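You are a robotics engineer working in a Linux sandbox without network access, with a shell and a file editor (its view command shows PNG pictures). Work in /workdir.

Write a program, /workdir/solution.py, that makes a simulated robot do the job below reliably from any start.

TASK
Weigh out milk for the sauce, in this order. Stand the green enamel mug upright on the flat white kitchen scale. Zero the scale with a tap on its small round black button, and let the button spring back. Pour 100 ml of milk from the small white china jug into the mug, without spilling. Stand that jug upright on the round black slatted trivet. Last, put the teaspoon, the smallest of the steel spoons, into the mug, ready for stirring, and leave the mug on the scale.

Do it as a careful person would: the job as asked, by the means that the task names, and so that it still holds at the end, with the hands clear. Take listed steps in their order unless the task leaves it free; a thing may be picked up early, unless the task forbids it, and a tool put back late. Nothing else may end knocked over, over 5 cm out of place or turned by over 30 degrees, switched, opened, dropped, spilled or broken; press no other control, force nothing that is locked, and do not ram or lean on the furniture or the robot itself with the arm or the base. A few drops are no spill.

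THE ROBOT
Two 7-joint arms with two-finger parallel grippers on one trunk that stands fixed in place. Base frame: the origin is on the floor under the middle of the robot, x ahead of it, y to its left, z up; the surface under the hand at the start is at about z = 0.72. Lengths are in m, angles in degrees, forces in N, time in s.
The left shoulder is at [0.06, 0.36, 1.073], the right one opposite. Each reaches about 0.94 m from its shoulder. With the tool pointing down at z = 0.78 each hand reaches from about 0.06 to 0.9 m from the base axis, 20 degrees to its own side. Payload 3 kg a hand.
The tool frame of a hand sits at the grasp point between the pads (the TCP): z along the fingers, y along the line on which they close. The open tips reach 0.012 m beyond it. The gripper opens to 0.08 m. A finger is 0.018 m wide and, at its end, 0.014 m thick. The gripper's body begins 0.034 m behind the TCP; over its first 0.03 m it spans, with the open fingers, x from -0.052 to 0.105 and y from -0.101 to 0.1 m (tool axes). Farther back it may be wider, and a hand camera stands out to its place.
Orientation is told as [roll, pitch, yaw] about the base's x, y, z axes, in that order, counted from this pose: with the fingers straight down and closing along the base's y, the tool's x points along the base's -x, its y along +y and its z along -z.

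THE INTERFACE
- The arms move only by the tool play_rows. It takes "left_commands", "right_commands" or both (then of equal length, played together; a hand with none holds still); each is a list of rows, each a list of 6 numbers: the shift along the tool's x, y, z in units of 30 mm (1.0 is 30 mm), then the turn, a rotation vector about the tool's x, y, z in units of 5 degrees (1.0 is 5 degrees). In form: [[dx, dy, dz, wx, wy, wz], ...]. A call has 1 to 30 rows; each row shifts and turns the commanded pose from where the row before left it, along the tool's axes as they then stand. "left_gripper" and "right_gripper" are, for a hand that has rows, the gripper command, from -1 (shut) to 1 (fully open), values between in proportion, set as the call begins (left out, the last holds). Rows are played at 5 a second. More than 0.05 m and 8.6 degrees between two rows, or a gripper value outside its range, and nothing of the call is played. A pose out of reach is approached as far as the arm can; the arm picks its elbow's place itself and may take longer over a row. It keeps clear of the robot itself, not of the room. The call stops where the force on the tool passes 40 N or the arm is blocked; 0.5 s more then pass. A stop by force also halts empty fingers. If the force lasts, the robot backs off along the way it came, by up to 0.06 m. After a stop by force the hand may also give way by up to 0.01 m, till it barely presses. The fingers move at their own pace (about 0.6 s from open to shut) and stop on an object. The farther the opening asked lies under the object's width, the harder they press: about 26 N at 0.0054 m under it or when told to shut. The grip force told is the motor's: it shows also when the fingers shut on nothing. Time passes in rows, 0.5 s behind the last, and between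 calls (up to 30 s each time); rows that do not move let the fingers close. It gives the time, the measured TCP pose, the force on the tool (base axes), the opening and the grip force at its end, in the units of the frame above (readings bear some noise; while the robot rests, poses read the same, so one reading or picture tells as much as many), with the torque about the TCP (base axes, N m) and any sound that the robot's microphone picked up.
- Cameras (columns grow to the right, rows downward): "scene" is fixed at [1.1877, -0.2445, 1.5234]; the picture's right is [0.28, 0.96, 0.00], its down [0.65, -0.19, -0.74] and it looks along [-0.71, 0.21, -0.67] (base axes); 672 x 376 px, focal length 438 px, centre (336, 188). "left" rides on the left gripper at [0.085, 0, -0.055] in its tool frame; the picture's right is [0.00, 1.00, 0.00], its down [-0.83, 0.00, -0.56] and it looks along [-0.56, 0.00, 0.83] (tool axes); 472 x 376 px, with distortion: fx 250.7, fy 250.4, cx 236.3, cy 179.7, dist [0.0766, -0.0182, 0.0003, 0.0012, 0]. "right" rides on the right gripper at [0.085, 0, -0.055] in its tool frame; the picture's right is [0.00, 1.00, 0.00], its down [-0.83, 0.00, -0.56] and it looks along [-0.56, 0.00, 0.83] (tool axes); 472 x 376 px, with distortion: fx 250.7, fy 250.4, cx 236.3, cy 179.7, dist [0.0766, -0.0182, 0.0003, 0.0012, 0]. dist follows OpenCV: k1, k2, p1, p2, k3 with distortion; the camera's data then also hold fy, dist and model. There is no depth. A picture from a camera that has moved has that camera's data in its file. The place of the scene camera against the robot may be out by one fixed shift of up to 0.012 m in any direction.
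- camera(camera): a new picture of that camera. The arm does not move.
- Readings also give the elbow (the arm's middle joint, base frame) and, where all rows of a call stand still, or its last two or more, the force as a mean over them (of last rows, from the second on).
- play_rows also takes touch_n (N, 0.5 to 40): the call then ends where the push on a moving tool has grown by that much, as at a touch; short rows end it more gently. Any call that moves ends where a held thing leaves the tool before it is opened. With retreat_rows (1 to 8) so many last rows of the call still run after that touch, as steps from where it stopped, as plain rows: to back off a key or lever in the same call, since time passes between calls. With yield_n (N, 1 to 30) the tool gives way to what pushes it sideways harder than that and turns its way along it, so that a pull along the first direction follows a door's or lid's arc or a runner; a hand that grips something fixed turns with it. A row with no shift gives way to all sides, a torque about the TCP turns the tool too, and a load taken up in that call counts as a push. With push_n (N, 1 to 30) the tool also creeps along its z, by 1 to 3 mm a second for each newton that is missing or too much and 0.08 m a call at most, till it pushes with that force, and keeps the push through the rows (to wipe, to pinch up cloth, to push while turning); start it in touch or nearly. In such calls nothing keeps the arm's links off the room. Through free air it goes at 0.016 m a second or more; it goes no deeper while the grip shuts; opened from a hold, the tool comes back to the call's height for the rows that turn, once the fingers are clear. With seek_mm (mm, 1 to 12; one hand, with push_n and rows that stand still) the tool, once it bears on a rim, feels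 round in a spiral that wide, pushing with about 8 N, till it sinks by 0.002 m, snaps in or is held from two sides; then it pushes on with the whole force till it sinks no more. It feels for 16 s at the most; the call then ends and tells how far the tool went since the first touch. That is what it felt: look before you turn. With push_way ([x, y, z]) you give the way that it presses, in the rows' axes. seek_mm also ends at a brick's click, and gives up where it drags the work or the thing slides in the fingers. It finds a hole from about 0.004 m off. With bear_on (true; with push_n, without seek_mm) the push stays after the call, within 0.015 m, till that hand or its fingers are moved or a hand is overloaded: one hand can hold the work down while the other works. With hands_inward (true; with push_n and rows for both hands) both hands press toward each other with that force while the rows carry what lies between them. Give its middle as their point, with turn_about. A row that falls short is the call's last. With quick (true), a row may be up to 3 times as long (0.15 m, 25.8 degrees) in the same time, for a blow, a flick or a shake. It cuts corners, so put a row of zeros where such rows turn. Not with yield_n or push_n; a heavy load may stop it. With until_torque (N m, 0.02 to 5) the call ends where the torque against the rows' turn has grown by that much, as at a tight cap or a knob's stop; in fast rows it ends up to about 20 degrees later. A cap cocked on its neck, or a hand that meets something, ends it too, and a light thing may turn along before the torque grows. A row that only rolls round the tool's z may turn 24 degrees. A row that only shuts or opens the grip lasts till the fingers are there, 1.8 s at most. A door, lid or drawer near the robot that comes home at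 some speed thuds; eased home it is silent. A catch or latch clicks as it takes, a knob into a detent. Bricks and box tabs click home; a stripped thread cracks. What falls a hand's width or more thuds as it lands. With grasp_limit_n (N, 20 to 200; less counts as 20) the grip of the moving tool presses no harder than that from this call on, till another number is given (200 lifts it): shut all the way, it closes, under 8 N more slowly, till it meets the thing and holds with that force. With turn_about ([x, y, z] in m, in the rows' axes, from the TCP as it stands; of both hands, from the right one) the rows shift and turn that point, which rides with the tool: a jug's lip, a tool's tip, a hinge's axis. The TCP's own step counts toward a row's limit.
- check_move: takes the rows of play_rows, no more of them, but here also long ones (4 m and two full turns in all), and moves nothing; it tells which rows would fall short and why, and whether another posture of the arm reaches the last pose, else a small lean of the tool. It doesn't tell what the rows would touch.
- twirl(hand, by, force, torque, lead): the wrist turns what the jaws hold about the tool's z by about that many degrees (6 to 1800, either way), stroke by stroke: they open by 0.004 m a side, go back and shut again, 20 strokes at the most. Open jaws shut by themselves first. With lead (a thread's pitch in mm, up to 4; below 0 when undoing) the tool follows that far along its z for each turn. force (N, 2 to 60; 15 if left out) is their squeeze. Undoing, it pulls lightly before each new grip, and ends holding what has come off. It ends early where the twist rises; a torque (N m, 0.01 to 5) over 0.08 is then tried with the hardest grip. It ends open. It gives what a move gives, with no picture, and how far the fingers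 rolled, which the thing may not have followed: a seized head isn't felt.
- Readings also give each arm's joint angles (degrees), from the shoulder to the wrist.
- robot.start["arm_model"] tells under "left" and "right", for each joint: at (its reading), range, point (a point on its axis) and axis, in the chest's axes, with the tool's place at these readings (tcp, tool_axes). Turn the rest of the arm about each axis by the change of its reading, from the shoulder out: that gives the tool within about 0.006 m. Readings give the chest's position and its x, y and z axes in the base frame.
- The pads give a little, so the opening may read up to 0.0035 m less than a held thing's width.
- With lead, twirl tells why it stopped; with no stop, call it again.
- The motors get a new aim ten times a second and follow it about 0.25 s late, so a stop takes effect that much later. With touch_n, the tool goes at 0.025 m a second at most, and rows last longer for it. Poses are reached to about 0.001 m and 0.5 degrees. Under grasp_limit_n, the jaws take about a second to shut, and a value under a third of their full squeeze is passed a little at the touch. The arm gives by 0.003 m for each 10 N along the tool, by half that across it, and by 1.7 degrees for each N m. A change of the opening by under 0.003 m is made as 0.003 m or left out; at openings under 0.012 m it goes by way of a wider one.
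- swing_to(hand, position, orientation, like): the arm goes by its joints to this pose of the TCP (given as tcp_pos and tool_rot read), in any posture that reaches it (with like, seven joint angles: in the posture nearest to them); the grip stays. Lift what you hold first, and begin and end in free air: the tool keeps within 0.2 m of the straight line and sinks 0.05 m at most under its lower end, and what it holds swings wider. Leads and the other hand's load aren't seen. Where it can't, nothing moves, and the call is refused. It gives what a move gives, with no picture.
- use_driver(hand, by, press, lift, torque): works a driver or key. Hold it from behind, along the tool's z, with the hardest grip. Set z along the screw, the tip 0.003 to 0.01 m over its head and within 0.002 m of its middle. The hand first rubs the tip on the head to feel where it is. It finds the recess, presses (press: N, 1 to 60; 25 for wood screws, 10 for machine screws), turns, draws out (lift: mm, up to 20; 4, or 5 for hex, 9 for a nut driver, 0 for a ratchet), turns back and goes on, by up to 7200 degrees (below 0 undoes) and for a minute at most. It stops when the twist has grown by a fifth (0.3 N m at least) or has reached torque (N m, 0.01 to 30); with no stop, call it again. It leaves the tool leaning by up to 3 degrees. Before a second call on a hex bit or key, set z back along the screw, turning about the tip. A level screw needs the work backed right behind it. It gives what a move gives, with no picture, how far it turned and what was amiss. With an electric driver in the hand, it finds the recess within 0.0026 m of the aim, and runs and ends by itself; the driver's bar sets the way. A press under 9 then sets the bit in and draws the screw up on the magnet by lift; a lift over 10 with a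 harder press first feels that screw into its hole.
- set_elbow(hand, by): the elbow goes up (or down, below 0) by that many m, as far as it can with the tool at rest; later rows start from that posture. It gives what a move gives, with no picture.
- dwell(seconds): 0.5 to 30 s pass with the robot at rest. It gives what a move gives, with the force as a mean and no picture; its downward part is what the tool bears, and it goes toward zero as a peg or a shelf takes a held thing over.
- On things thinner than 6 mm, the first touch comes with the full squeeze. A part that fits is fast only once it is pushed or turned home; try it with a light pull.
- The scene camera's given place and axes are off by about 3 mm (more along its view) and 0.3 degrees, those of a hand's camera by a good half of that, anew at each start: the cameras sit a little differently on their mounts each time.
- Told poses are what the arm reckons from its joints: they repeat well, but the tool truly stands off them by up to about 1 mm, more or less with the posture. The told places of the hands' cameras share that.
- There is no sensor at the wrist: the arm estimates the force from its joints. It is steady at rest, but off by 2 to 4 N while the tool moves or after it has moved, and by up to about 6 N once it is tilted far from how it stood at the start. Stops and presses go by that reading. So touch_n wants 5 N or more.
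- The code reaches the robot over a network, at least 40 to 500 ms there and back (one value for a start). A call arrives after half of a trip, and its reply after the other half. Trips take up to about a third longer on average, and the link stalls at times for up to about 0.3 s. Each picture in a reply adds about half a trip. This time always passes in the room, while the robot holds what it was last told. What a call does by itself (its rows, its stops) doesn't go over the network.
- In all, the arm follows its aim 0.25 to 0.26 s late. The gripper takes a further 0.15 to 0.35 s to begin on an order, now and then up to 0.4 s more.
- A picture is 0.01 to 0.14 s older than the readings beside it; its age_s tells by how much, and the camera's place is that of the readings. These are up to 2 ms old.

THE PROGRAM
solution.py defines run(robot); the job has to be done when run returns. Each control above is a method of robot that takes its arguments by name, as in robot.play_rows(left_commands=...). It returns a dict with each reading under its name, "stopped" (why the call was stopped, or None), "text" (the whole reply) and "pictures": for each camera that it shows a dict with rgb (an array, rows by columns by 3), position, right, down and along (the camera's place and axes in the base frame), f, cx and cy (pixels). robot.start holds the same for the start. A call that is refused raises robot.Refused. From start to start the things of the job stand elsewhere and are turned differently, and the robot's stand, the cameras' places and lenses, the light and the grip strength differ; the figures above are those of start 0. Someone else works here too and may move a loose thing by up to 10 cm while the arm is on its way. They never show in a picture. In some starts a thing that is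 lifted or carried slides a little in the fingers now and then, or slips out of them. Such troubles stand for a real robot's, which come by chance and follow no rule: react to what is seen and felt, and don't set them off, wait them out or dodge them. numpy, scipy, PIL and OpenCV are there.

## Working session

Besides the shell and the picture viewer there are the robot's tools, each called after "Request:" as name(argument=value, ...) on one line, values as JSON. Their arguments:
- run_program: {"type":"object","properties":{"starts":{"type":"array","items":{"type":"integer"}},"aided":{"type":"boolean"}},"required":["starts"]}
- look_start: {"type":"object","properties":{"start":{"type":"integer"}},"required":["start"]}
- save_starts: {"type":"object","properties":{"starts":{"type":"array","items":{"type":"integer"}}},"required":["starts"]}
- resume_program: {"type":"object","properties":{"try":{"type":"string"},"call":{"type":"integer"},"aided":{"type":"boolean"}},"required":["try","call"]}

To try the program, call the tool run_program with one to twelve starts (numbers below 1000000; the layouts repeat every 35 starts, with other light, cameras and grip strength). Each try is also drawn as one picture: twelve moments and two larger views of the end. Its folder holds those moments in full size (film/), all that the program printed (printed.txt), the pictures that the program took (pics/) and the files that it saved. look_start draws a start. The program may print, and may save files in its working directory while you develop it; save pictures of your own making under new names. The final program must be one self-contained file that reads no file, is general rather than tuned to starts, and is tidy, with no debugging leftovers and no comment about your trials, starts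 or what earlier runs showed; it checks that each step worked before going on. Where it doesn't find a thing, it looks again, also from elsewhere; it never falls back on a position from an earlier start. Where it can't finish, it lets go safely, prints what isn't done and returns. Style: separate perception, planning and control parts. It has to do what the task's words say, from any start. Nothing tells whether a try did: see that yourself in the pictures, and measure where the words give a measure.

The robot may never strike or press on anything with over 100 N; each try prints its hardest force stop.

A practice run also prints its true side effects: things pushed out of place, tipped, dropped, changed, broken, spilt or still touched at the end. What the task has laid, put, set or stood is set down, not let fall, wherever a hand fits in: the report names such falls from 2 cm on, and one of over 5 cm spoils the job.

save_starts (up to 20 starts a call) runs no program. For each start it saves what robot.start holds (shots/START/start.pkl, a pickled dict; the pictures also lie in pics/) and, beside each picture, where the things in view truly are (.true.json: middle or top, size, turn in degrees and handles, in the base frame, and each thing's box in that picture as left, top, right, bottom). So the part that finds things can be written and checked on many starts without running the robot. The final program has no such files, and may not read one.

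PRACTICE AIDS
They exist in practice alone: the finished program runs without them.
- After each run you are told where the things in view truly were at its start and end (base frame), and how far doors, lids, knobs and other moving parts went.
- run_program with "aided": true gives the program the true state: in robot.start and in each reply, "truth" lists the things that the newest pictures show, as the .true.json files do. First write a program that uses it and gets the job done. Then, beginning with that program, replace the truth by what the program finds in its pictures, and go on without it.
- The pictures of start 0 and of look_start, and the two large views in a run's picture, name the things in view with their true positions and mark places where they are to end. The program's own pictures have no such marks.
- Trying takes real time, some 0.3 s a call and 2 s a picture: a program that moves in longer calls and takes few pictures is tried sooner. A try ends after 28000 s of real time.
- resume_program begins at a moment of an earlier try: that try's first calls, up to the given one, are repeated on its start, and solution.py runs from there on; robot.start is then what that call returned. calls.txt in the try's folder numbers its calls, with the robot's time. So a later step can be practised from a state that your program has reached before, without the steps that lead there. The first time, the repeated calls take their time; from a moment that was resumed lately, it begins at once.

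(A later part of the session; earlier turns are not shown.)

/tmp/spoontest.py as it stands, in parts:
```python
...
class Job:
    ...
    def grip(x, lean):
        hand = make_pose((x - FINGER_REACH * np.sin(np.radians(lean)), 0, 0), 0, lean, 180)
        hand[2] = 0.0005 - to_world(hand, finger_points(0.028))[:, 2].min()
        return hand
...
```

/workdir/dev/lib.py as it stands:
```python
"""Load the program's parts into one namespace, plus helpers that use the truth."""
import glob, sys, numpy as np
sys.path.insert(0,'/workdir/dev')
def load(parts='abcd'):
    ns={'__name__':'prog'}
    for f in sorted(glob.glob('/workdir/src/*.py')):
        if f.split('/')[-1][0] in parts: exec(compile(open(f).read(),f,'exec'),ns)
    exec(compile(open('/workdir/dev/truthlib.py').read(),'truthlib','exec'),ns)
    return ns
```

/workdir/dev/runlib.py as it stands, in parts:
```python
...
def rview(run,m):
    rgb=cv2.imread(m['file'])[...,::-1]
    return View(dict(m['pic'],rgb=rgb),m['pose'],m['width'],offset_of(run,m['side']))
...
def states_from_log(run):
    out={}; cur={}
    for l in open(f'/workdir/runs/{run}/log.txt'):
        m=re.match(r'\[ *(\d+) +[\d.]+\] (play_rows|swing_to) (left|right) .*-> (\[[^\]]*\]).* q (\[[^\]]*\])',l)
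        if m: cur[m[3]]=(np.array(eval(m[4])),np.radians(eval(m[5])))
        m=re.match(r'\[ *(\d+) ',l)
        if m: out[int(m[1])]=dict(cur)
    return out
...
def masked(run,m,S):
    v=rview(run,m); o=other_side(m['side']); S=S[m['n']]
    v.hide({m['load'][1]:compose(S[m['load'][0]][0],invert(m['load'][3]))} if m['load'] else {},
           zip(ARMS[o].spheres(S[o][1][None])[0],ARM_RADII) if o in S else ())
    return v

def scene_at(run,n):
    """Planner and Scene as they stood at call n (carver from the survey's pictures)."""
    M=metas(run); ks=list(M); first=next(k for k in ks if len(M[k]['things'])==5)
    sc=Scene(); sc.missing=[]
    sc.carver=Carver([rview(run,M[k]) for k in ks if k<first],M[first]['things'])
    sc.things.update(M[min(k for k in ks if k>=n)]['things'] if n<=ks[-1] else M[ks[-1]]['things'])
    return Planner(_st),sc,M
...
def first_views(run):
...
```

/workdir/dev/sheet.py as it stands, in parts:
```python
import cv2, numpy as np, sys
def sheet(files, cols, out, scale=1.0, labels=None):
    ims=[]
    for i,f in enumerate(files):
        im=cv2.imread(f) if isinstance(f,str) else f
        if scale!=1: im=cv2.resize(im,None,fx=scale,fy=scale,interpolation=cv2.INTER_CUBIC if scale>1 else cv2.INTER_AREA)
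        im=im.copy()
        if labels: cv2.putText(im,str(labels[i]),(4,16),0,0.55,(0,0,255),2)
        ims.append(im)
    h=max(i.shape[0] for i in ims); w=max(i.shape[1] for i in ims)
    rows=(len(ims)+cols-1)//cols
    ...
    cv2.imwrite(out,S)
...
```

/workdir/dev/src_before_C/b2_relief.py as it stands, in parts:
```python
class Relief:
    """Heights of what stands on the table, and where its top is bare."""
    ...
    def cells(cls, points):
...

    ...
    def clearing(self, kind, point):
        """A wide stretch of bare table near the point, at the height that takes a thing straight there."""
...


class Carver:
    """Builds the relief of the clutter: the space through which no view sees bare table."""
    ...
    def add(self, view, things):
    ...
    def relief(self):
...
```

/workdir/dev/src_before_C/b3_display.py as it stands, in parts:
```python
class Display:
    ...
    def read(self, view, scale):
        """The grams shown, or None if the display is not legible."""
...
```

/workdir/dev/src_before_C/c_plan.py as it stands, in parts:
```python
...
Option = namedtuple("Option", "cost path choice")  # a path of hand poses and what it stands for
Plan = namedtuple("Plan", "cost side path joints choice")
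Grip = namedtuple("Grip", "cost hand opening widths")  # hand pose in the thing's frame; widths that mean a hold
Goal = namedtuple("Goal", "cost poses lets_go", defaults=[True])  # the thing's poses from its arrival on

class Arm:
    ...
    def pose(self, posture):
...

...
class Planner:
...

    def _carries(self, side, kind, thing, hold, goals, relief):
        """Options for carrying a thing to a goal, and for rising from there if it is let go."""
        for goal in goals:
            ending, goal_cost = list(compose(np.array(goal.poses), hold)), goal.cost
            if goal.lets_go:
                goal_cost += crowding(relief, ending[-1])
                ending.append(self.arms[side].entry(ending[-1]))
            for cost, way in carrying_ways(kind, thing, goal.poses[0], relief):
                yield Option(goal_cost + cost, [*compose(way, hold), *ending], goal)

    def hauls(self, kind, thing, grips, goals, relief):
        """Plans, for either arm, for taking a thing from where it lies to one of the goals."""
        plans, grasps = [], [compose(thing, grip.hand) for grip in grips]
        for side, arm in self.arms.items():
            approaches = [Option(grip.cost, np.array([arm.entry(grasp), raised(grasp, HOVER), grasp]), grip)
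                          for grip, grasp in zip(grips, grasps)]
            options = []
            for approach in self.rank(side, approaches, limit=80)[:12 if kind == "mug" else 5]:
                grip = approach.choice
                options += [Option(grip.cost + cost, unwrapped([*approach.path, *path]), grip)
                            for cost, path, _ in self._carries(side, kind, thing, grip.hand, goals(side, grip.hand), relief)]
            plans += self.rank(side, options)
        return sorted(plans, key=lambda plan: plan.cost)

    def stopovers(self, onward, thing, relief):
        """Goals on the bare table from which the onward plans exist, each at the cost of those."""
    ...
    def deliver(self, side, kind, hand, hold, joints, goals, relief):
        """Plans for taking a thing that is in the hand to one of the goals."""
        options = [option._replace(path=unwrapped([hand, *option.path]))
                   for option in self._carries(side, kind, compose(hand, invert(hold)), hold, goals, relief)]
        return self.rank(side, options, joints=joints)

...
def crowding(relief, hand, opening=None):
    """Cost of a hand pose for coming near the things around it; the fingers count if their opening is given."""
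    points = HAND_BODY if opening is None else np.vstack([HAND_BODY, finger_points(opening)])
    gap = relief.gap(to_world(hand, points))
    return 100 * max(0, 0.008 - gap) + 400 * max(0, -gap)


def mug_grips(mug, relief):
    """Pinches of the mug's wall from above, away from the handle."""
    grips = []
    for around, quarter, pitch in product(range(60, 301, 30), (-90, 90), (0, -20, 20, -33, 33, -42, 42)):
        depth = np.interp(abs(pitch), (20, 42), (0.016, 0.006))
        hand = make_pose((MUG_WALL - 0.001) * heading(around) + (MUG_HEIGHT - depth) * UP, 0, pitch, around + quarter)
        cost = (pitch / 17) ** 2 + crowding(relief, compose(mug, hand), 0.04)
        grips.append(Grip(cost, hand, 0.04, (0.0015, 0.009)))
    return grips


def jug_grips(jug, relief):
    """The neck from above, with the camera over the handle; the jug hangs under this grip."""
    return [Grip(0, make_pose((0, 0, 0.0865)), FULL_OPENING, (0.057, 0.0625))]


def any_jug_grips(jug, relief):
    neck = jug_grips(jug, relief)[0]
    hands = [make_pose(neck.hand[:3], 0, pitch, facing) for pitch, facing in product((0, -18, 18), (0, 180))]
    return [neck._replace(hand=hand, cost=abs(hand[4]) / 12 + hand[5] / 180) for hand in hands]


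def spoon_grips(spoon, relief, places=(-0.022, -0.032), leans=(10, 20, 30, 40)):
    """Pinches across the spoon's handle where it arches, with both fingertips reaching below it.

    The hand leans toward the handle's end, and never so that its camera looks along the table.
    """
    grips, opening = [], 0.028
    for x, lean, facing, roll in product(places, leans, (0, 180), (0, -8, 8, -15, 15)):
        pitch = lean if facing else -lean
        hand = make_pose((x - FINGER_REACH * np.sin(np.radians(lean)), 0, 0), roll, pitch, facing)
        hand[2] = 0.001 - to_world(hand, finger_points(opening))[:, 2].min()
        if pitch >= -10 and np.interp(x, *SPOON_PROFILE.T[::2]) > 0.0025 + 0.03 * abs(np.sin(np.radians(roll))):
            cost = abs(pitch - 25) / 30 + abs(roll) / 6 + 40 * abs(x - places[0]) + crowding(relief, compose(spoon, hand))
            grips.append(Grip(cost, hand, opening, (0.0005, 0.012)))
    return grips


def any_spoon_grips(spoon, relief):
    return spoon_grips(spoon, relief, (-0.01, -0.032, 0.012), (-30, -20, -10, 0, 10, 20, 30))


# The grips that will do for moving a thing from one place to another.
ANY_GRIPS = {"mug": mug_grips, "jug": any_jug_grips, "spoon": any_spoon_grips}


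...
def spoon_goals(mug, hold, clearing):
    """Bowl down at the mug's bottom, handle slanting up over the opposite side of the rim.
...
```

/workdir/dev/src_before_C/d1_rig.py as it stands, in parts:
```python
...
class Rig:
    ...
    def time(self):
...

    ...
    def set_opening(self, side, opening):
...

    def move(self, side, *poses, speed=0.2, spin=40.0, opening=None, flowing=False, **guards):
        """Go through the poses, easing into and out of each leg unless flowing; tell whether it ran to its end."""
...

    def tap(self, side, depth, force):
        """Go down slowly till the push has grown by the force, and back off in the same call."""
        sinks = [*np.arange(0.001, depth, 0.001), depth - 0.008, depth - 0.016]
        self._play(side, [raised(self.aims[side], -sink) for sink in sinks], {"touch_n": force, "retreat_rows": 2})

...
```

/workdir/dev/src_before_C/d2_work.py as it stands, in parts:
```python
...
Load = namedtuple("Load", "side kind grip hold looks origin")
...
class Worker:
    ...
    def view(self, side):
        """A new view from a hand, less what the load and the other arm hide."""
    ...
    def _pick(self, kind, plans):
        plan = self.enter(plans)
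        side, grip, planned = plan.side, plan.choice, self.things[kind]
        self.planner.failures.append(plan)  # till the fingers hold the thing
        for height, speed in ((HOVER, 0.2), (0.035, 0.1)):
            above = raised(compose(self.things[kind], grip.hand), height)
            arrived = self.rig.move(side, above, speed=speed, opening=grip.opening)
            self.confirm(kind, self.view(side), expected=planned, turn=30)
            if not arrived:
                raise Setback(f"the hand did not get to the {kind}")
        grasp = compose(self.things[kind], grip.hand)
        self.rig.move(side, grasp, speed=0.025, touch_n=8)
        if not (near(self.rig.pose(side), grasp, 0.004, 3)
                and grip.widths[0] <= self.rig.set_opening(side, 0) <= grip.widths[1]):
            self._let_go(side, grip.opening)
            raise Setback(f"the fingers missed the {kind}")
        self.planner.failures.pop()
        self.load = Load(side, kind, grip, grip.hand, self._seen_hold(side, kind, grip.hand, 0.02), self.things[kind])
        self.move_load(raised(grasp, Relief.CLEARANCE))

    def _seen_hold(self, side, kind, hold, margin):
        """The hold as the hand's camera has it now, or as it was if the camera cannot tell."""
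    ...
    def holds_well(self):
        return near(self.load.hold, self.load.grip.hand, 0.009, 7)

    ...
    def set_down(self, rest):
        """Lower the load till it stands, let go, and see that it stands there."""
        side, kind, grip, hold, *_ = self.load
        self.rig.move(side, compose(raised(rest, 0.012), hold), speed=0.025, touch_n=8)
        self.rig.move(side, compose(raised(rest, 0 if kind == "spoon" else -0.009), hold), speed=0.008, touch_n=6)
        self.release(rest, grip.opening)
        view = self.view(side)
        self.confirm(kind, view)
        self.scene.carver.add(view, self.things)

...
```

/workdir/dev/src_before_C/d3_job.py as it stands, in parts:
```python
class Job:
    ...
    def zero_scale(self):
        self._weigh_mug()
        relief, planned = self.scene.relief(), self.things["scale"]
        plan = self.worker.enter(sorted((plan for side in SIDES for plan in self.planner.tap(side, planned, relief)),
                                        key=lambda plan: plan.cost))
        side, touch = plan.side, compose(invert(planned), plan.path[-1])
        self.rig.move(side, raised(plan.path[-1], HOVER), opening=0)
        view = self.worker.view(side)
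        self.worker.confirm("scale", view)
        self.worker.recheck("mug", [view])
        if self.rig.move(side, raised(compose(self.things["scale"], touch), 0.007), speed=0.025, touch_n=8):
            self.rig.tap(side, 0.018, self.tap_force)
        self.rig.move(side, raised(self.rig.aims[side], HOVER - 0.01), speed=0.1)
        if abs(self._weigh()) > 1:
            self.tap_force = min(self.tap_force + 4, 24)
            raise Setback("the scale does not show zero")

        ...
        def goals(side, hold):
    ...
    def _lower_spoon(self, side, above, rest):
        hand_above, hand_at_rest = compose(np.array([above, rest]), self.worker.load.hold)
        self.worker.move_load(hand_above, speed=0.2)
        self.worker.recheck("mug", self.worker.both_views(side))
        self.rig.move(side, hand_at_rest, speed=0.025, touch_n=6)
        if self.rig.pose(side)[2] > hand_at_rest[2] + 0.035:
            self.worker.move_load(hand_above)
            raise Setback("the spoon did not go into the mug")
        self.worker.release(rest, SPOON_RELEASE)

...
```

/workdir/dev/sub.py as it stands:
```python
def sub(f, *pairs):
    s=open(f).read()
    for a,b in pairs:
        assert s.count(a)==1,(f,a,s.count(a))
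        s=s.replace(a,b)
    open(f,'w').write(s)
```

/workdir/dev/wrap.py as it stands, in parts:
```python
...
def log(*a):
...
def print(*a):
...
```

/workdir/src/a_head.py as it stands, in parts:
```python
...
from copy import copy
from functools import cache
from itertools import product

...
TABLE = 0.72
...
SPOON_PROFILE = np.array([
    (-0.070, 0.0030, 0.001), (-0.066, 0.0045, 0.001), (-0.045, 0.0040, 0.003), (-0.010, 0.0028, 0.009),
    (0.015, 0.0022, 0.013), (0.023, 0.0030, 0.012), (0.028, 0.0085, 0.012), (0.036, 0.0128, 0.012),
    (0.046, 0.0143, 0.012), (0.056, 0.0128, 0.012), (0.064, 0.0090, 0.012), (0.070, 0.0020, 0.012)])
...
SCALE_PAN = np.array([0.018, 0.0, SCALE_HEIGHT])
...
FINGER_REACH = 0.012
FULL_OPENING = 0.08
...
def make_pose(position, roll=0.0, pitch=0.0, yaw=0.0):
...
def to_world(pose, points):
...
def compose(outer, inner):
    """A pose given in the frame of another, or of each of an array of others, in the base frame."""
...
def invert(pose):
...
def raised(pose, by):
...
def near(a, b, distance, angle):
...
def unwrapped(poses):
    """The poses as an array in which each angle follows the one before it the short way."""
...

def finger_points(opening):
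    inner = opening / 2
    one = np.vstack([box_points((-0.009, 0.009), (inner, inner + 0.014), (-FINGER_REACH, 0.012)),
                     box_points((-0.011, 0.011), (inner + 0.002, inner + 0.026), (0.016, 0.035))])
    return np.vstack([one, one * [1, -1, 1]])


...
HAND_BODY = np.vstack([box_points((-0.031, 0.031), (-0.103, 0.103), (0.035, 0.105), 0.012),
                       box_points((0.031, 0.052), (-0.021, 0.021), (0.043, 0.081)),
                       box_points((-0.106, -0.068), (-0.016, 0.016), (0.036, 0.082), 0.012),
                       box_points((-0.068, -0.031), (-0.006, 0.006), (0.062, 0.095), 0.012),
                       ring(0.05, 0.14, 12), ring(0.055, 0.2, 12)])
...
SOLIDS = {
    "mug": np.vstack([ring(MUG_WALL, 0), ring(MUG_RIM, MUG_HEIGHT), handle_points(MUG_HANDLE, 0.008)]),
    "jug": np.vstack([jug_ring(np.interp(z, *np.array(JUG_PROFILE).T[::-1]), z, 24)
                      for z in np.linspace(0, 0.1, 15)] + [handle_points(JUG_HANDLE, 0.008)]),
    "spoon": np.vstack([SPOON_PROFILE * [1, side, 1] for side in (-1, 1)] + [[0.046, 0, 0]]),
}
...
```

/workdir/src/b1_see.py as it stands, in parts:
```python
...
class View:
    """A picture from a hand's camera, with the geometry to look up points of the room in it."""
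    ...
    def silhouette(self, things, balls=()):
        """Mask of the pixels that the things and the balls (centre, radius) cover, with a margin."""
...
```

View /workdir/view/a.png

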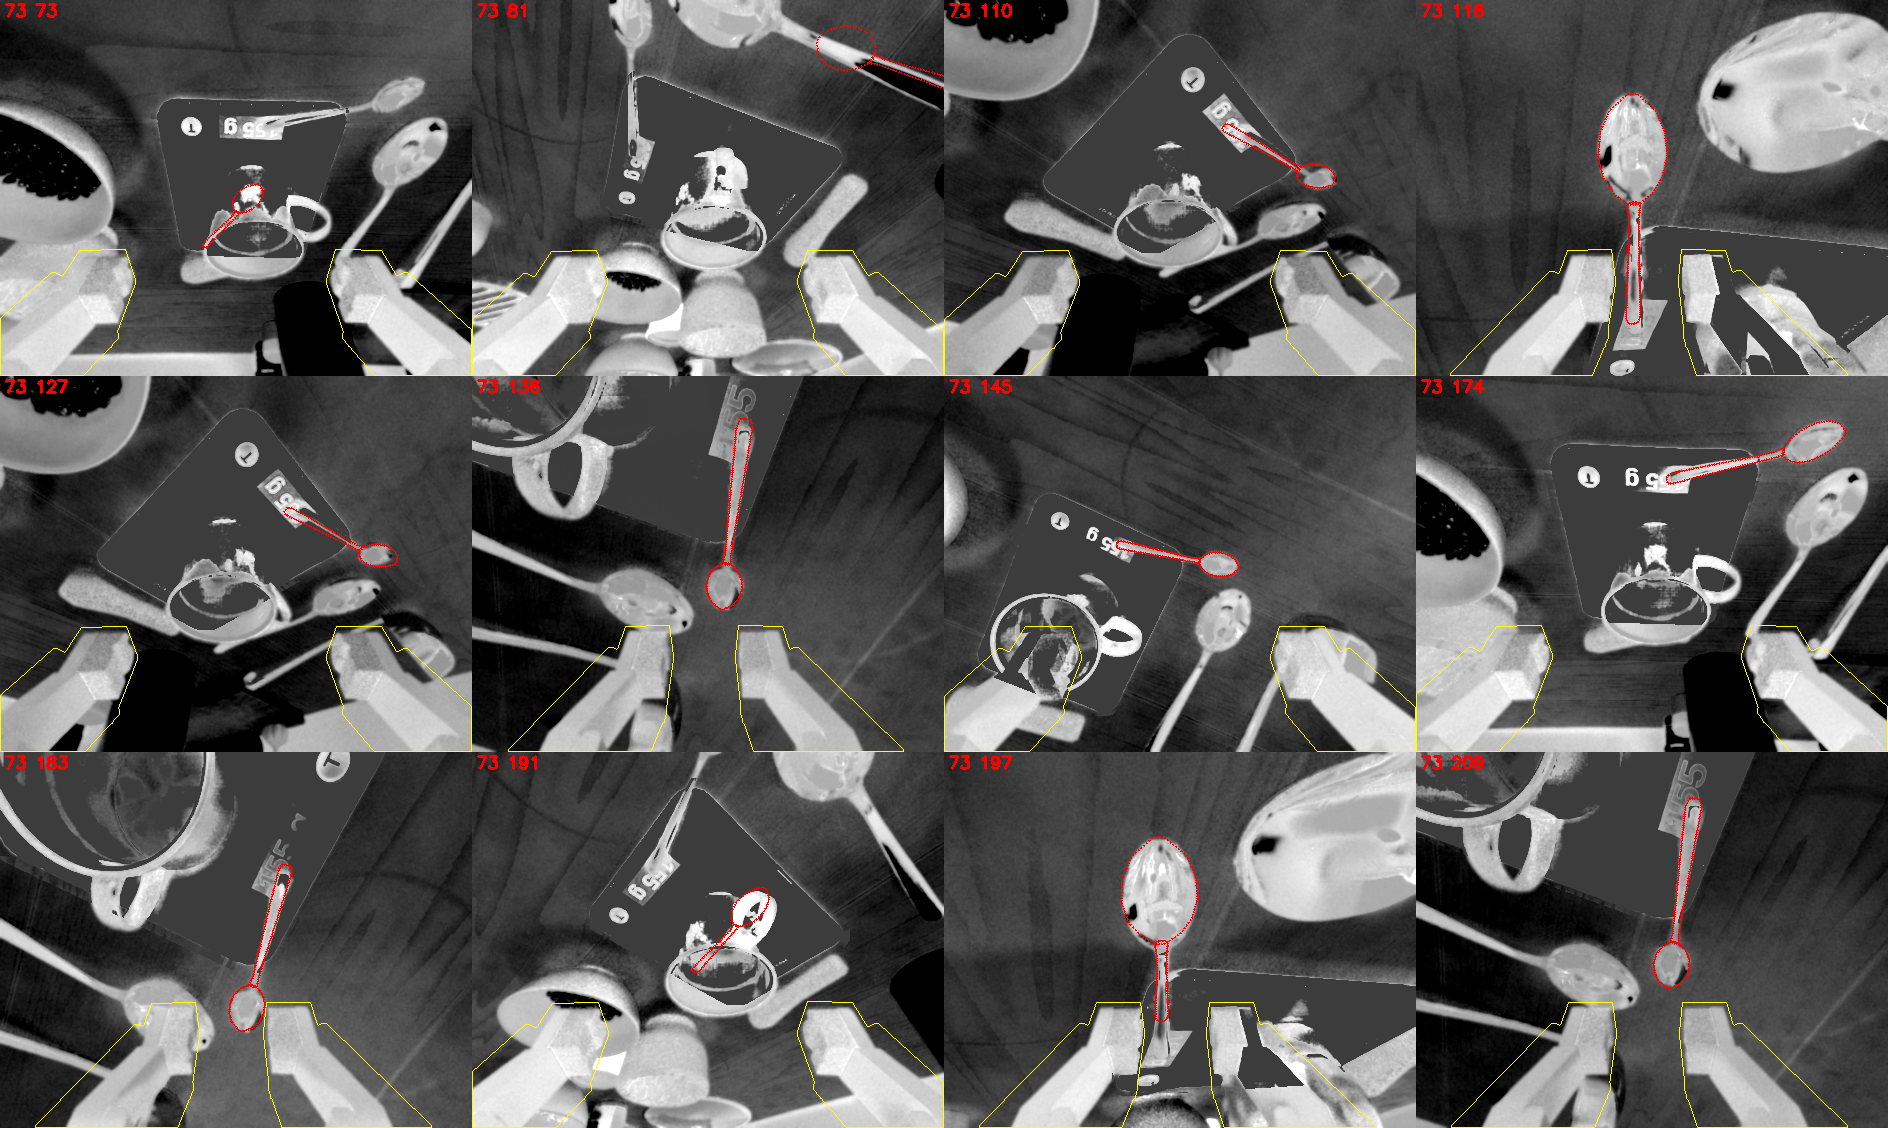

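```bash
cd /workdir && cp -r src dev/src_onscale && cp dev/src_before_C/*.py src/ && python - <<'E'
import sys; sys.path.insert(0,'dev')
from sub import sub
sub('src/c_plan.py',
('''Grip = namedtuple("Grip", "cost hand opening widths")  # hand pose in the thing's frame; widths that mean a hold
''','''# The hand's pose in the thing's frame before and after the fingers shut, and the widths that mean a hold.
Grip = namedtuple("Grip", "cost hand hold opening widths")
'''),
('''                grip = approach.choice
                options += [Option(grip.cost + cost, unwrapped([*approach.path, *path]), grip)
                            for cost, path, _ in self._carries(side, kind, thing, grip.hand, goals(side, grip.hold), relief)]
'''.replace("goals(side, grip.hold)","goals(side, grip.hand)"),'''                grip = approach.choice
                carries = self._carries(side, kind, approach.path[-1], grip.hold, goals(side, grip.hold), relief)
                options += [Option(grip.cost + cost, unwrapped([*approach.path, *path]), grip) for cost, path, _ in carries]
'''),
('''    def _carries(self, side, kind, thing, hold, goals, relief):
        """Options for carrying a thing to a goal, and for rising from there if it is let go."""
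''','''    def _carries(self, side, kind, hand, hold, goals, relief):
        """Options for carrying a thing to a goal, and for rising from there if it is let go."""
        thing = compose(hand, invert(hold))
'''),
('''self._carries(side, kind, compose(hand, invert(hold)), hold, goals, relief)]''','''self._carries(side, kind, hand, hold, goals, relief)]'''),
('''grips.append(Grip(cost, hand, 0.04, (0.0015, 0.009)))''','''grips.append(Grip(cost, hand, hand, 0.04, (0.0015, 0.009)))'''),
('''def jug_grips(jug, relief):
    """The neck from above, with the camera over the handle; the jug hangs under this grip."""
    return [Grip(0, make_pose((0, 0, 0.0865)), FULL_OPENING, (0.057, 0.0625))]


def any_jug_grips(jug, relief):
    neck = jug_grips(jug, relief)[0]
    hands = [make_pose(neck.hand[:3], 0, pitch, facing) for pitch, facing in product((0, -18, 18), (0, 180))]
    return [neck._replace(hand=hand, cost=abs(hand[4]) / 12 + hand[5] / 180) for hand in hands]
''','''def jug_grips(jug, relief, pitches=(0,), facings=(0,)):
    """The neck from above, so that the jug hangs under the grip; for a pour, with the camera over the handle."""
    hands = [make_pose((0, 0, 0.0865), 0, pitch, facing) for pitch, facing in product(pitches, facings)]
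    return [Grip(abs(hand[4]) / 12 + hand[5] / 180, hand, hand, FULL_OPENING, (0.057, 0.0625)) for hand in hands]
'''),
('''def spoon_grips(spoon, relief, places=(-0.022, -0.032), leans=(10, 20, 30, 40)):
    """Pinches across the spoon's handle where it arches, with both fingertips reaching below it.

    The hand leans toward the handle's end, and never so that its camera looks along the table.
    """
    grips, opening = [], 0.028
    for x, lean, facing, roll in product(places, leans, (0, 180), (0, -8, 8, -15, 15)):
        pitch = lean if facing else -lean
        hand = make_pose((x - FINGER_REACH * np.sin(np.radians(lean)), 0, 0), roll, pitch, facing)
        hand[2] = 0.001 - to_world(hand, finger_points(opening))[:, 2].min()
        if pitch >= -10 and np.interp(x, *SPOON_PROFILE.T[::2]) > 0.0025 + 0.03 * abs(np.sin(np.radians(roll))):
            cost = abs(pitch - 25) / 30 + abs(roll) / 6 + 40 * abs(x - places[0]) + crowding(relief, compose(spoon, hand))
            grips.append(Grip(cost, hand, opening, (0.0005, 0.012)))
    return grips


def any_spoon_grips(spoon, relief):
    return spoon_grips(spoon, relief, (-0.01, -0.032, 0.012), (-30, -20, -10, 0, 10, 20, 30))


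# The grips that will do for moving a thing from one place to another.
ANY_GRIPS = {"mug": mug_grips, "jug": any_jug_grips, "spoon": any_spoon_grips}
''','''def spoon_grips(spoon, relief, places=(-0.022, -0.032), leans=(10, 20, 30, 40), skews=(0,)):
    """Pinches across the spoon's handle where it arches, with both fingertips reaching below it.

    The hand leans toward the handle's end, and never so that its camera looks along the table.
    A pinch that is askew to the handle turns the spoon into line as it shuts.
    """
    grips = []
    for x, lean, facing, roll, skew in product(places, leans, (0, 180), (0, -8, 8, -15, 15), skews):
        pitch, opening = lean if facing else -lean, 0.028 + 0.018 * abs(np.tan(np.radians(skew)))
        if pitch >= -10 and np.interp(x, *SPOON_PROFILE.T[::2]) > 0.0025 + opening * abs(np.sin(np.radians(roll))):
            pinch = make_pose((-FINGER_REACH * np.sin(np.radians(lean)), 0, 0), roll, pitch, facing)
            pinch[2] = 0.001 - to_world(pinch, finger_points(opening))[:, 2].min()
            hand, hold = (compose(make_pose((x, 0, 0), yaw=yaw), pinch) for yaw in (skew, 0))
            cost = (abs(pitch - 25) / 30 + abs(roll) / 6 + abs(skew) / 15 + 40 * abs(x - places[0])
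                    + crowding(relief, compose(spoon, hand), opening))
            grips.append(Grip(cost, hand, hold, opening, (0.0005, 0.012)))
    return grips


# The grips that will do for moving a thing from one place to another.
ANY_GRIPS = {"mug": mug_grips, "jug": partial(jug_grips, pitches=(0, -18, 18), facings=(0, 180)),
             "spoon": partial(spoon_grips, places=(-0.01, -0.032, 0.012), leans=range(-30, 31, 10),
                              skews=(0, -20, 20, -40, 40, -55, 55))}
'''),
('''    points = HAND_BODY if opening is None else np.vstack([HAND_BODY, finger_points(opening)])
    gap = relief.gap(to_world(hand, points))
''','''    points = to_world(hand, HAND_BODY if opening is None else np.vstack([HAND_BODY, finger_points(opening)]))
    gap = relief.gap(np.maximum(points, (-1, -1, TABLE + 0.008)))
'''),
)
sub('src/a_head.py',("from functools import cache\n","from functools import cache, partial\n"),
("def finger_points(opening):","@cache\ndef finger_points(opening):"))
sub('src/d1_rig.py',
('''    def tap(self, side, depth, force):''','''    def feel(self, side, pose, slack, speed=0.025, force=8):
        """Go to a pose or to a touch; tell whether that is within the slack of it.

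        The force reading drifts while the arm moves, so an earlier touch has to be felt twice.
        """
        for _ in range(2):
            self.move(side, pose, speed=speed, touch_n=force)
            if near(self.pose(side), pose, slack, 3):
                return True
        return False

    def tap(self, side, depth, force):'''))
sub('src/d2_work.py',
('''        self.rig.move(side, grasp, speed=0.025, touch_n=8)
        if not (near(self.rig.pose(side), grasp, 0.004, 3)
                and grip.widths[0] <= self.rig.set_opening(side, 0) <= grip.widths[1]):
''','''        if not (self.rig.feel(side, grasp, 0.004) and grip.widths[0] <= self.rig.set_opening(side, 0) <= grip.widths[1]):
'''),
('''Load(side, kind, grip, grip.hand, self._seen_hold(side, kind, grip.hand, 0.02)''','''Load(side, kind, grip, grip.hold, self._seen_hold(side, kind, grip.hold, 0.02)'''),
('''self.load.grip.hand, 0.009, 7)''','''self.load.grip.hold, 0.009, 7)'''),
('''        self.rig.move(side, compose(raised(rest, 0 if kind == "spoon" else -0.009), hold), speed=0.008, touch_n=6)
''','''        self.rig.feel(side, compose(raised(rest, 0 if kind == "spoon" else -0.009), hold), 0.015, speed=0.008, force=6)
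'''),
)
sub('src/d3_job.py',
('''        self.rig.move(side, hand_at_rest, speed=0.025, touch_n=6)
        if self.rig.pose(side)[2] > hand_at_rest[2] + 0.035:
''','''        if not self.rig.feel(side, hand_at_rest, 0.035, force=6):
'''),
('''        if self.rig.move(side, raised(compose(self.things["scale"], touch), 0.007), speed=0.025, touch_n=8):
''','''        if self.rig.feel(side, raised(compose(self.things["scale"], touch), 0.007), 0.004):
'''),
)
E
cat > dev/t_skew.py <<'E'
from runlib import *
import time
for run,n in (('026_start120',318),('025_start97',146)):
    P,sc,M=scene_at(run,n); sp=sc.things['spoon']; rel=sc.relief(without='spoon'); mug=sc.things['mug']
    print(run,sp.round(3))
    t=time.time(); G=sorted(ANY_GRIPS['spoon'](sp,rel),key=lambda g:g.cost); print(len(G),round(time.time()-t,1))
    for g in G[:6]: print(' ',round(g.cost,1),g.hand.round(3),round(g.opening,3))
    cl=rel.clearing('spoon',mug[:3]); goals=lambda s,h:spoon_goals(mug,h,cl)
    onward=lambda th:P.hauls('spoon',th,spoon_grips(th,rel),goals,rel)
    t=time.time(); pl=onward(sp); print('direct',[round(p.cost,1) for p in pl[:2]],round(time.time()-t,1))
    stops=P.stopovers(onward,sp,rel); print(len(stops),round(time.time()-t,1))
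    pl=P.hauls('spoon',sp,G,lambda *_:stops,rel); print(round(time.time()-t,1))
    for p in pl[:3]: print(' ',p.side,round(p.cost,1),round(p.choice.cost,1),p.choice.hand.round(3))
E
cd dev && OMP_NUM_THREADS=1 python t_skew.py
```

```text
026_start120 [ 0.505  0.077  0.72   0.    -0.    67.125]
510 0.1
  3.7 [ -0.037   0.004   0.016   0.     30.    140.   ] 0.043
  4.2 [-0.005  0.004  0.02  -8.    30.    40.   ] 0.043
  4.9 [  0.018   0.002   0.023 -15.     30.     20.   ] 0.035
  5.7 [   0.013    0.002    0.014    0.     -10.    -125.   ] 0.054
  6.4 [-0.005  0.004  0.016  0.    30.    40.   ] 0.043
  7.0 [ -0.013   0.005   0.016   0.     30.    125.   ] 0.054
direct [np.float64(28.4), np.float64(28.4)] 1.7
12 19.4
21.7
  left 8.3 3.7 [ -0.037   0.004   0.016   0.     30.    140.   ]
  left 8.3 3.7 [ -0.037   0.004   0.016   0.     30.    140.   ]
  right 8.4 3.7 [ -0.037   0.004   0.016   0.     30.    140.   ]
025_start97 [  0.717   0.048   0.72    0.     -0.    143.586]
510 0.1
  18.4 [ -0.008  -0.003   0.015   0.     20.    -55.   ] 0.054
  20.5 [  0.018  -0.002   0.02   -8.     30.    -20.   ] 0.035
  21.1 [  0.014  -0.003   0.021   8.     20.    -55.   ] 0.054
  21.7 [  0.018  -0.002   0.023 -15.     30.    -20.   ] 0.035
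  21.7 [  0.014  -0.003   0.015   0.     20.    -55.   ] 0.054
  23.0 [  0.016  -0.001   0.019  -8.     20.    -20.   ] 0.035
direct [np.float64(51.2), np.float64(51.2)] 1.0
12 15.6
17.8
  left 23.5 18.4 [ -0.008  -0.003   0.015   0.     20.    -55.   ]
  left 23.8 18.4 [ -0.008  -0.003   0.015   0.     20.    -55.   ]
  left 24.3 18.4 [ -0.008  -0.003   0.015   0.     20.    -55.   ]
```

```bash
cd /workdir && python - <<'E'
import sys; sys.path.insert(0,'dev')
from sub import sub
sub('src/c_plan.py',
('''    """Pinches across the spoon's handle where it arches, with both fingertips reaching below it.
''','''    """Pinches across the spoon where it stands off the table, with both fingertips reaching below it.
'''),
('''        pitch, opening = lean if facing else -lean, 0.028 + 0.018 * abs(np.tan(np.radians(skew)))
        if pitch >= -10 and np.interp(x, *SPOON_PROFILE.T[::2]) > 0.0025 + opening * abs(np.sin(np.radians(roll))):
''','''        half, height = (np.interp(x, SPOON_PROFILE[:, 0], column) for column in SPOON_PROFILE.T[1:])
        pitch, opening = lean if facing else -lean, 0.022 + 2 * half + 0.018 * abs(np.tan(np.radians(skew)))
        if pitch >= -10 and height > 0.0025 + opening * abs(np.sin(np.radians(roll))):
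'''),
('''abs(roll) / 6 + abs(skew) / 15 + 40''','''abs(roll) / 6 + 22 * half * abs(skew) + 40'''),
('''opening, (0.0005, 0.012)))''','''opening, (0.0005, 2 * half + 0.006)))'''),
('''places=(-0.01, -0.032, 0.012), leans''','''places=(-0.01, -0.032, 0.012, 0.046), leans'''),
)
E
cd dev && OMP_NUM_THREADS=1 python t_skew.py; ls; ls ../runs; grep -n "^30[5-9]" ../runs/026_start120/calls.txt | cut -c1-150
```

```text
026_start120 [ 0.505  0.077  0.72   0.    -0.    67.125]
680 0.2
  4.0 [-0.005  0.004  0.02  -8.    30.    40.   ] 0.043
  4.2 [ -0.037   0.004   0.016   0.     30.    140.   ] 0.044
  4.5 [  0.018   0.002   0.022 -15.     30.     20.   ] 0.033
  4.8 [   0.013    0.002    0.014    0.     -10.    -125.   ] 0.052
  6.1 [   0.013    0.002    0.02     8.     -10.    -125.   ] 0.052
  6.2 [-0.005  0.004  0.016  0.    30.    40.   ] 0.043
direct [np.float64(28.3), np.float64(28.4)] 1.7
12 19.2
21.3
  right 8.4 4.0 [-0.005  0.004  0.02  -8.    30.    40.   ]
  right 8.5 4.0 [-0.005  0.004  0.02  -8.    30.    40.   ]
  right 8.6 4.0 [-0.005  0.004  0.02  -8.    30.    40.   ]
025_start97 [  0.717   0.048   0.72    0.     -0.    143.586]
680 0.2
  18.1 [ -0.008  -0.003   0.015   0.     20.    -55.   ] 0.053
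  18.7 [  0.048  -0.001   0.02    8.    -10.    160.   ] 0.057
  20.2 [  0.018  -0.002   0.019  -8.     30.    -20.   ] 0.033
  20.3 [  0.014  -0.003   0.02    8.     20.    -55.   ] 0.052
  20.8 [  0.014  -0.003   0.015   0.     20.    -55.   ] 0.052
  21.3 [  0.018  -0.002   0.022 -15.     30.    -20.   ] 0.033
direct [np.float64(54.8), np.float64(54.8)] 1.1
12 16.3
18.7
  left 23.2 18.7 [  0.048  -0.001   0.02    8.    -10.    160.   ]
  left 23.2 18.1 [ -0.008  -0.003   0.015   0.     20.    -55.   ]
  left 23.6 18.1 [ -0.008  -0.003   0.015   0.     20.    -55.   ]
am.py
base.py
chk.py
data.py
e1.py
e2.py
e3.py
e4.py
kin.py
lg.sh
lib.py
pk.py
runlib.py
s1.py
sheet.py
src_before_B
src_before_C
src_onscale
sub.py
t_aside.py
t_base.py
t_bea.py
t_block.py
t_cam.py
t_col.py
t_disp.py
t_final.py
t_fing.py
t_flaky.py
t_flip.py
t_fp.py
t_gl.py
t_glob.py
t_hand.py
t_handle.py
t_handle2.py
t_hit.py
t_hold.py
t_hold2.py
t_inp.py
t_inp2.py
t_l11.py
t_lens.py
t_m.py
t_mug.py
t_mugset.py
t_mugsurvey.py
t_mugtrack.py
t_ocr.py
t_ocr2.py
t_onscale.py
t_ov.py
t_pad.py
t_pad2.py
t_pad3.py
t_plan.py
t_rel.py
t_search.py
t_sg.py
t_sg2.py
t_shape.py
t_shape2.py
t_show.py
t_skew.py
t_slides.py
t_sp.py
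t_spoonlog.py
t_spoonset.py
t_spoonvet.py
t_state.py
t_surv.py
t_sw.py
t_sz.py
t_track.py
t_trivet.py
t_two.py
t_x.py
tr.py
truthlib.py
wrap.py
x_drop.py
003_start0
004_start9
005_start9
006_start13
007_start0
007_start14
007_start17
007_start2
007_start20
007_start22
007_start27
007_start3
007_start5
007_start6
008_start0
008_start13
008_start24
008_start9
009_start13
010_start13
011_start0
011_start13
011_start24
011_start9
012_start0
012_start13
012_start24
012_start9
013_start37
013_start38
013_start40
013_start41
013_start43
013_start50
013_start52
013_start55
013_start58
013_start60
013_start62
013_start68
014_start37
014_start38
014_start40
014_start41
014_start43
014_start50
014_start52
014_start55
014_start58
014_start60
014_start62
014_start68
015_start11
016_start11
017_start70
017_start71
017_start74
017_start77
017_start79
017_start80
017_start81
017_start82
017_start83
017_start84
017_start86
017_start88
018_start71
018_start79
018_start80
018_start83
019_start79
020_start79
021_start79
022_start79
023_start79
024_start100
024_start101
024_start102
024_start104
024_start88
024_start89
024_start91
024_start92
024_start94
024_start96
024_start98
024_start99
025_start72
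025_start73
025_start78
025_start79
025_start83
025_start90
025_start96
025_start97
026_start105
026_start106
026_start107
026_start108
026_start110
026_start111
026_start113
026_start120
026_start122
026_start125
026_start128
026_start130
305:305 675.2 s play_rows
306:306 679.2 s swing_to
307:307 680.9 s play_rows
308:308 681.2 s camera
309:309 684.3 s play_rows
```

```bash
cd /workdir/dev && cat > t_rel2.py <<'E'
from runlib import *
ims=[]
for run,n in (('026_start120',318),('025_start97',146)):
    P,sc,M=scene_at(run,n); sp=sc.things['spoon']; rel=sc.relief(without='spoon')
    g=min(ANY_GRIPS['spoon'](sp,rel),key=lambda g:g.cost)
    im=cv2.applyColorMap(np.clip((rel.heights-TABLE)*2200,0,255).astype(np.uint8),cv2.COLORMAP_VIRIDIS)
    im=cv2.resize(im,None,fx=8,fy=8,interpolation=cv2.INTER_NEAREST)
    px=lambda q:tuple(((np.array(q[:2])-Relief.CORNER)/Relief.CELL*8+4)[::-1].astype(int))
    for q in to_world(sp,SOLIDS['spoon']): cv2.circle(im,px(q),2,(255,255,255),-1)
    pts=to_world(compose(sp,g.hand),HAND_BODY); pts=pts[pts[:,2]<0.83]
    for q in pts: cv2.circle(im,px(q),1,(0,0,255) if q[2]<rel.heights[Relief.cells(q)] else (200,200,200),-1)
    pan=to_world(sc.things['scale'],SCALE_PAN); cv2.circle(im,px(pan+[-0.068,-0.195,0]),120,(255,0,255),1)
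    c=px(sp); ims.append(im[c[1]-300:c[1]+300,c[0]-330:c[0]+330][::-1,::-1])
cv2.imwrite('/workdir/view/a.png',np.hstack(ims))
E
OMP_NUM_THREADS=1 python t_rel2.py
```

```text
(no output)
```

View /workdir/view/a.png

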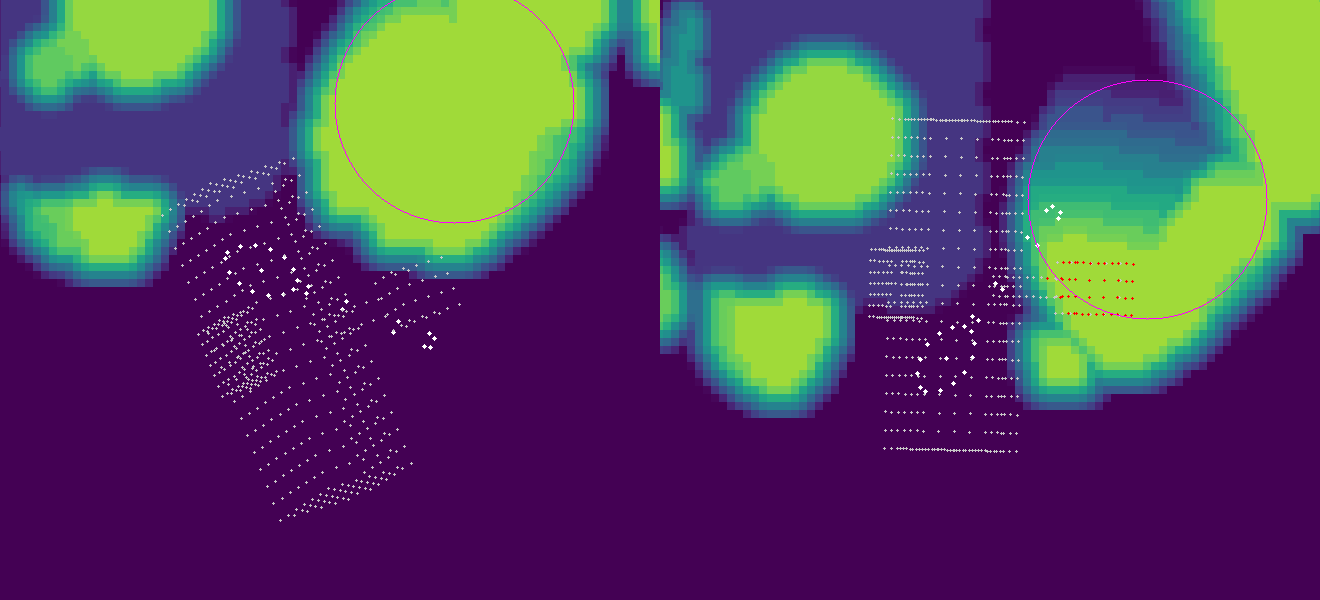

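```bash
cd /workdir/dev && python - <<'E'
from sub import sub
sub('runlib.py',
('''    sc.carver=Carver([rview(run,M[k]) for k in ks if k<first],M[first]['things'])
''','''    sc.carver=Carver(first_views(run)+[rview(run,M[k]) for k in ks if 4<k<first],M[first]['things'])
    L=open(f'/workdir/runs/{run}/log.txt').read(); S=states_from_log(run)
    weighs={int(a) for a in re.findall(r'\\[ *(\\d+) +[\\d.]+\\] +SEE scale',L)}&{int(a) for a in re.findall(r'\\[ *(\\d+) +[\\d.]+\\] +READ',L)}
    for k in sorted(weighs):
        if k<n: sc.carver.add(masked(run,M[k],S),M[k]['things'])
'''))
E
OMP_NUM_THREADS=1 python t_rel2.py; OMP_NUM_THREADS=1 python t_skew.py
```

```text
026_start120 [ 0.505  0.077  0.72   0.    -0.    67.125]
680 0.2
  7.3 [ -0.037   0.004   0.016   0.     30.    140.   ] 0.044
  9.0 [ -0.015   0.004   0.02    8.     30.    140.   ] 0.043
  10.9 [ -0.035   0.005   0.016   0.     30.    125.   ] 0.055
  11.4 [ -0.013   0.005   0.016   0.     30.    125.   ] 0.053
  12.2 [  0.009   0.005   0.021   8.     30.    125.   ] 0.052
  14.4 [ -0.015   0.004   0.016   0.     30.    140.   ] 0.043
direct [np.float64(22.7), np.float64(22.7)] 2.0
12 22.1
24.6
  left 11.6 7.3 [ -0.037   0.004   0.016   0.     30.    140.   ]
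  left 11.7 7.3 [ -0.037   0.004   0.016   0.     30.    140.   ]
  right 11.8 7.3 [ -0.037   0.004   0.016   0.     30.    140.   ]
025_start97 [  0.717   0.048   0.72    0.     -0.    143.586]
680 0.2
  8.5 [ 0.052  0.     0.021  8.    30.     0.   ] 0.051
  12.7 [ 0.052  0.     0.016  0.    30.     0.   ] 0.051
  12.8 [ 0.052  0.     0.021 -8.    30.     0.   ] 0.051
  15.6 [ 0.05  0.    0.02  8.   20.    0.  ] 0.051
  15.9 [  0.052  -0.002   0.021  -8.     30.    -20.   ] 0.057
  16.6 [  0.052  -0.002   0.016   0.     30.    -20.   ] 0.057
direct [np.float64(54.6), np.float64(54.8)] 1.0
12 15.9
18.0
  right 12.8 8.5 [ 0.052  0.     0.021  8.    30.     0.   ]
  right 13.2 8.5 [ 0.052  0.     0.021  8.    30.     0.   ]
  right 13.2 8.5 [ 0.052  0.     0.021  8.    30.     0.   ]
```

View /workdir/view/a.png

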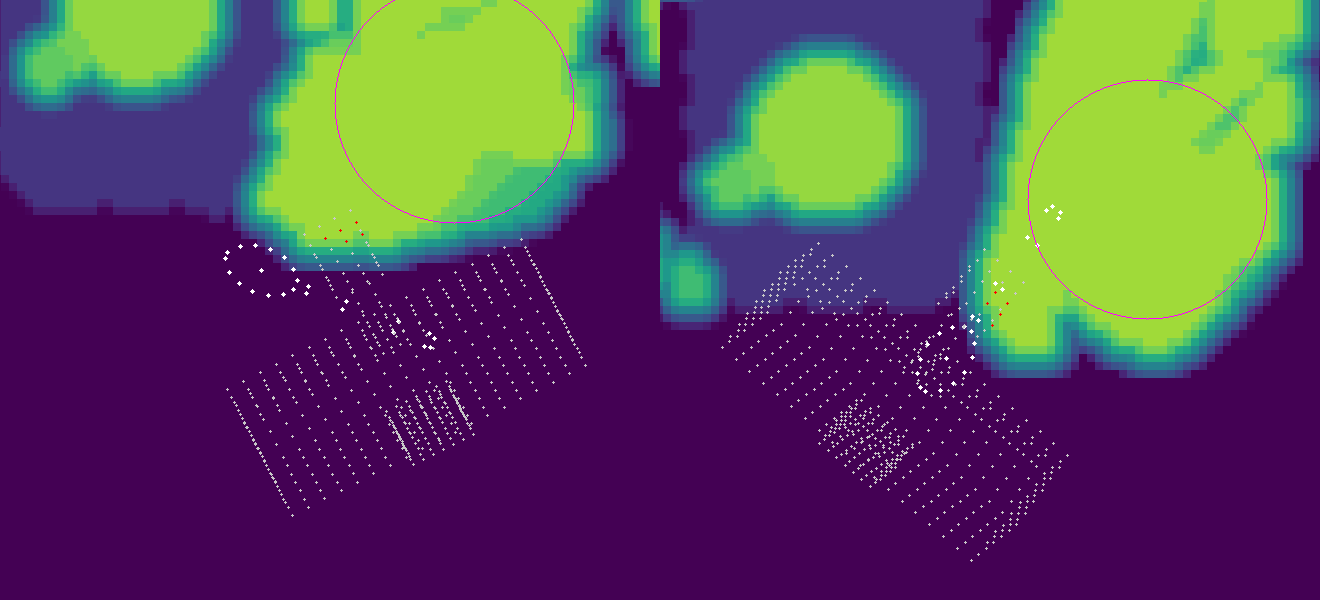

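```bash
cd /workdir/dev && python - <<'E'
from sub import sub
sub('t_rel2.py',("P,sc,M=scene_at(run,n); sp=sc.things['spoon'];","""P,sc,M=scene_at(run,n); sp=sc.things['spoon']; S=states_from_log(run); k={318:308,146:95}[n]; sc.carver.add(masked(run,M[k],S),sc.things);"""),
("    im=cv2.applyColorMap","    print(round(g.cost,1),g.hand.round(3))\n    im=cv2.applyColorMap"))
E
OMP_NUM_THREADS=1 python t_rel2.py; cp ../view/a.png ../view/b1.png
cat > /tmp/patch.py <<'E'
_v0=View.verdicts
def _v(self,things):
    v=_v0(self,things)
    if 'scale' in things:
        m=cv2.erode(self.silhouette({'scale':things['scale']}).astype(np.uint8),np.ones((11,11)))>0
        m&=~self.silhouette({k:p for k,p in things.items() if k!='scale'})&(self.tones[...,3]>0.5)
        if m.sum()>100:
            w=np.median(self.tones[m],0); v[m&(np.abs(self.tones-w).max(2)<0.06)]=-1
    return v
View.verdicts=_v
E
sed '1a exec(open("/tmp/patch.py").read())' t_rel2.py > /tmp/t.py; PYTHONPATH=. OMP_NUM_THREADS=1 python /tmp/t.py; python -c "
import cv2,numpy as np
cv2.imwrite('/workdir/view/a.png',cv2.resize(np.vstack([cv2.imread('/workdir/view/b1.png'),cv2.imread('/workdir/view/a.png')]),None,fx=0.7,fy=0.7,interpolation=cv2.INTER_AREA))"
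```

```text
7.3 [ -0.037   0.004   0.016   0.     30.    140.   ]
4.5 [ 0.052  0.     0.021  8.    30.     0.   ]Traceback (most recent call last):
  File "/tmp/t.py", line 1, in <module>
    from runlib import *
  File "/workdir/dev/runlib.py", line 1, in <module>
    import pickle, sys, cv2, glob
ModuleNotFoundError: No module named 'cv2'
```

View /workdir/view/a.png

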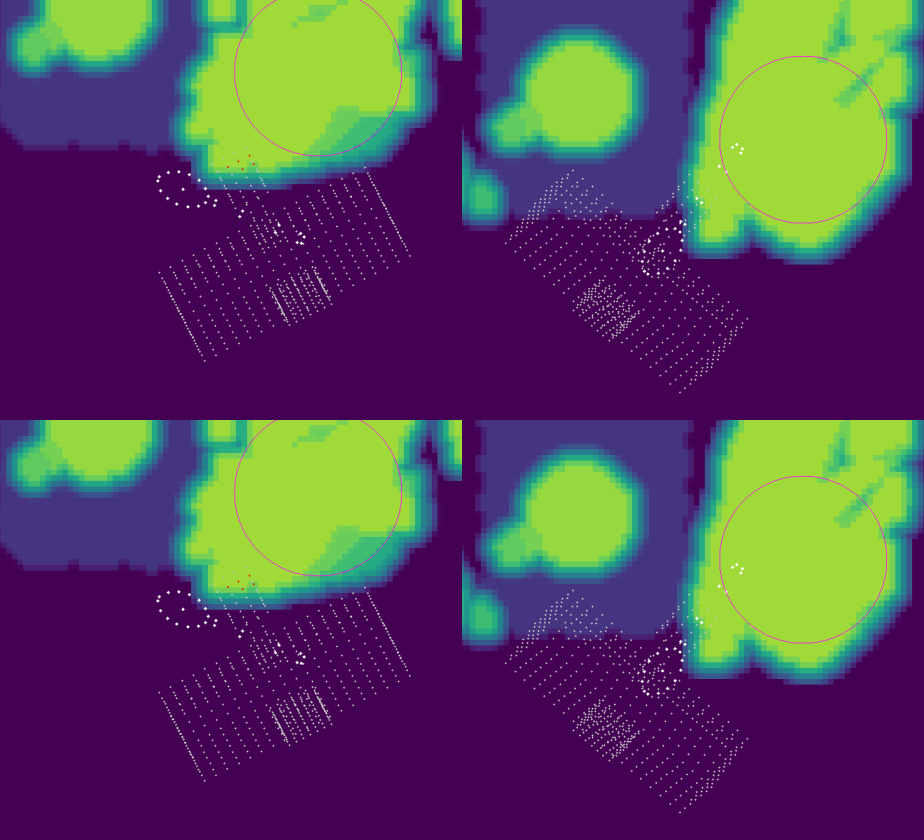

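```bash
cd /workdir/dev && cat > /tmp/patch2.py <<'E'
_a0=Carver.add
def _a(self,view,things):
    o=self.__dict__.setdefault('origins',[])
    if all(np.linalg.norm(view.origin-p)>0.03 for p in o): o.append(view.origin); _a0(self,view,things)
Carver.add=_a
E
sed '1a exec(open("/tmp/patch2.py").read())' t_rel2.py > t_tmp.py; OMP_NUM_THREADS=1 python t_tmp.py; cp ../view/a.png ../view/b1.png
sed '1a exec(open("/tmp/patch.py").read()); exec(open("/tmp/patch2.py").read())' t_rel2.py > t_tmp.py; OMP_NUM_THREADS=1 python t_tmp.py; python -c "
import cv2,numpy as np
cv2.imwrite('/workdir/view/a.png',cv2.resize(np.vstack([cv2.imread('/workdir/view/b1.png'),cv2.imread('/workdir/view/a.png')]),None,fx=0.7,fy=0.7,interpolation=cv2.INTER_AREA))"
```

```text
3.0 [ 0.017  0.004  0.016  0.    30.    40.   ]
4.5 [ 0.052  0.     0.021  8.    30.     0.   ]
2.6 [-0.005  0.004  0.016  0.    30.    40.   ]
3.2 [ 0.052  0.     0.016  0.    30.     0.   ]
```

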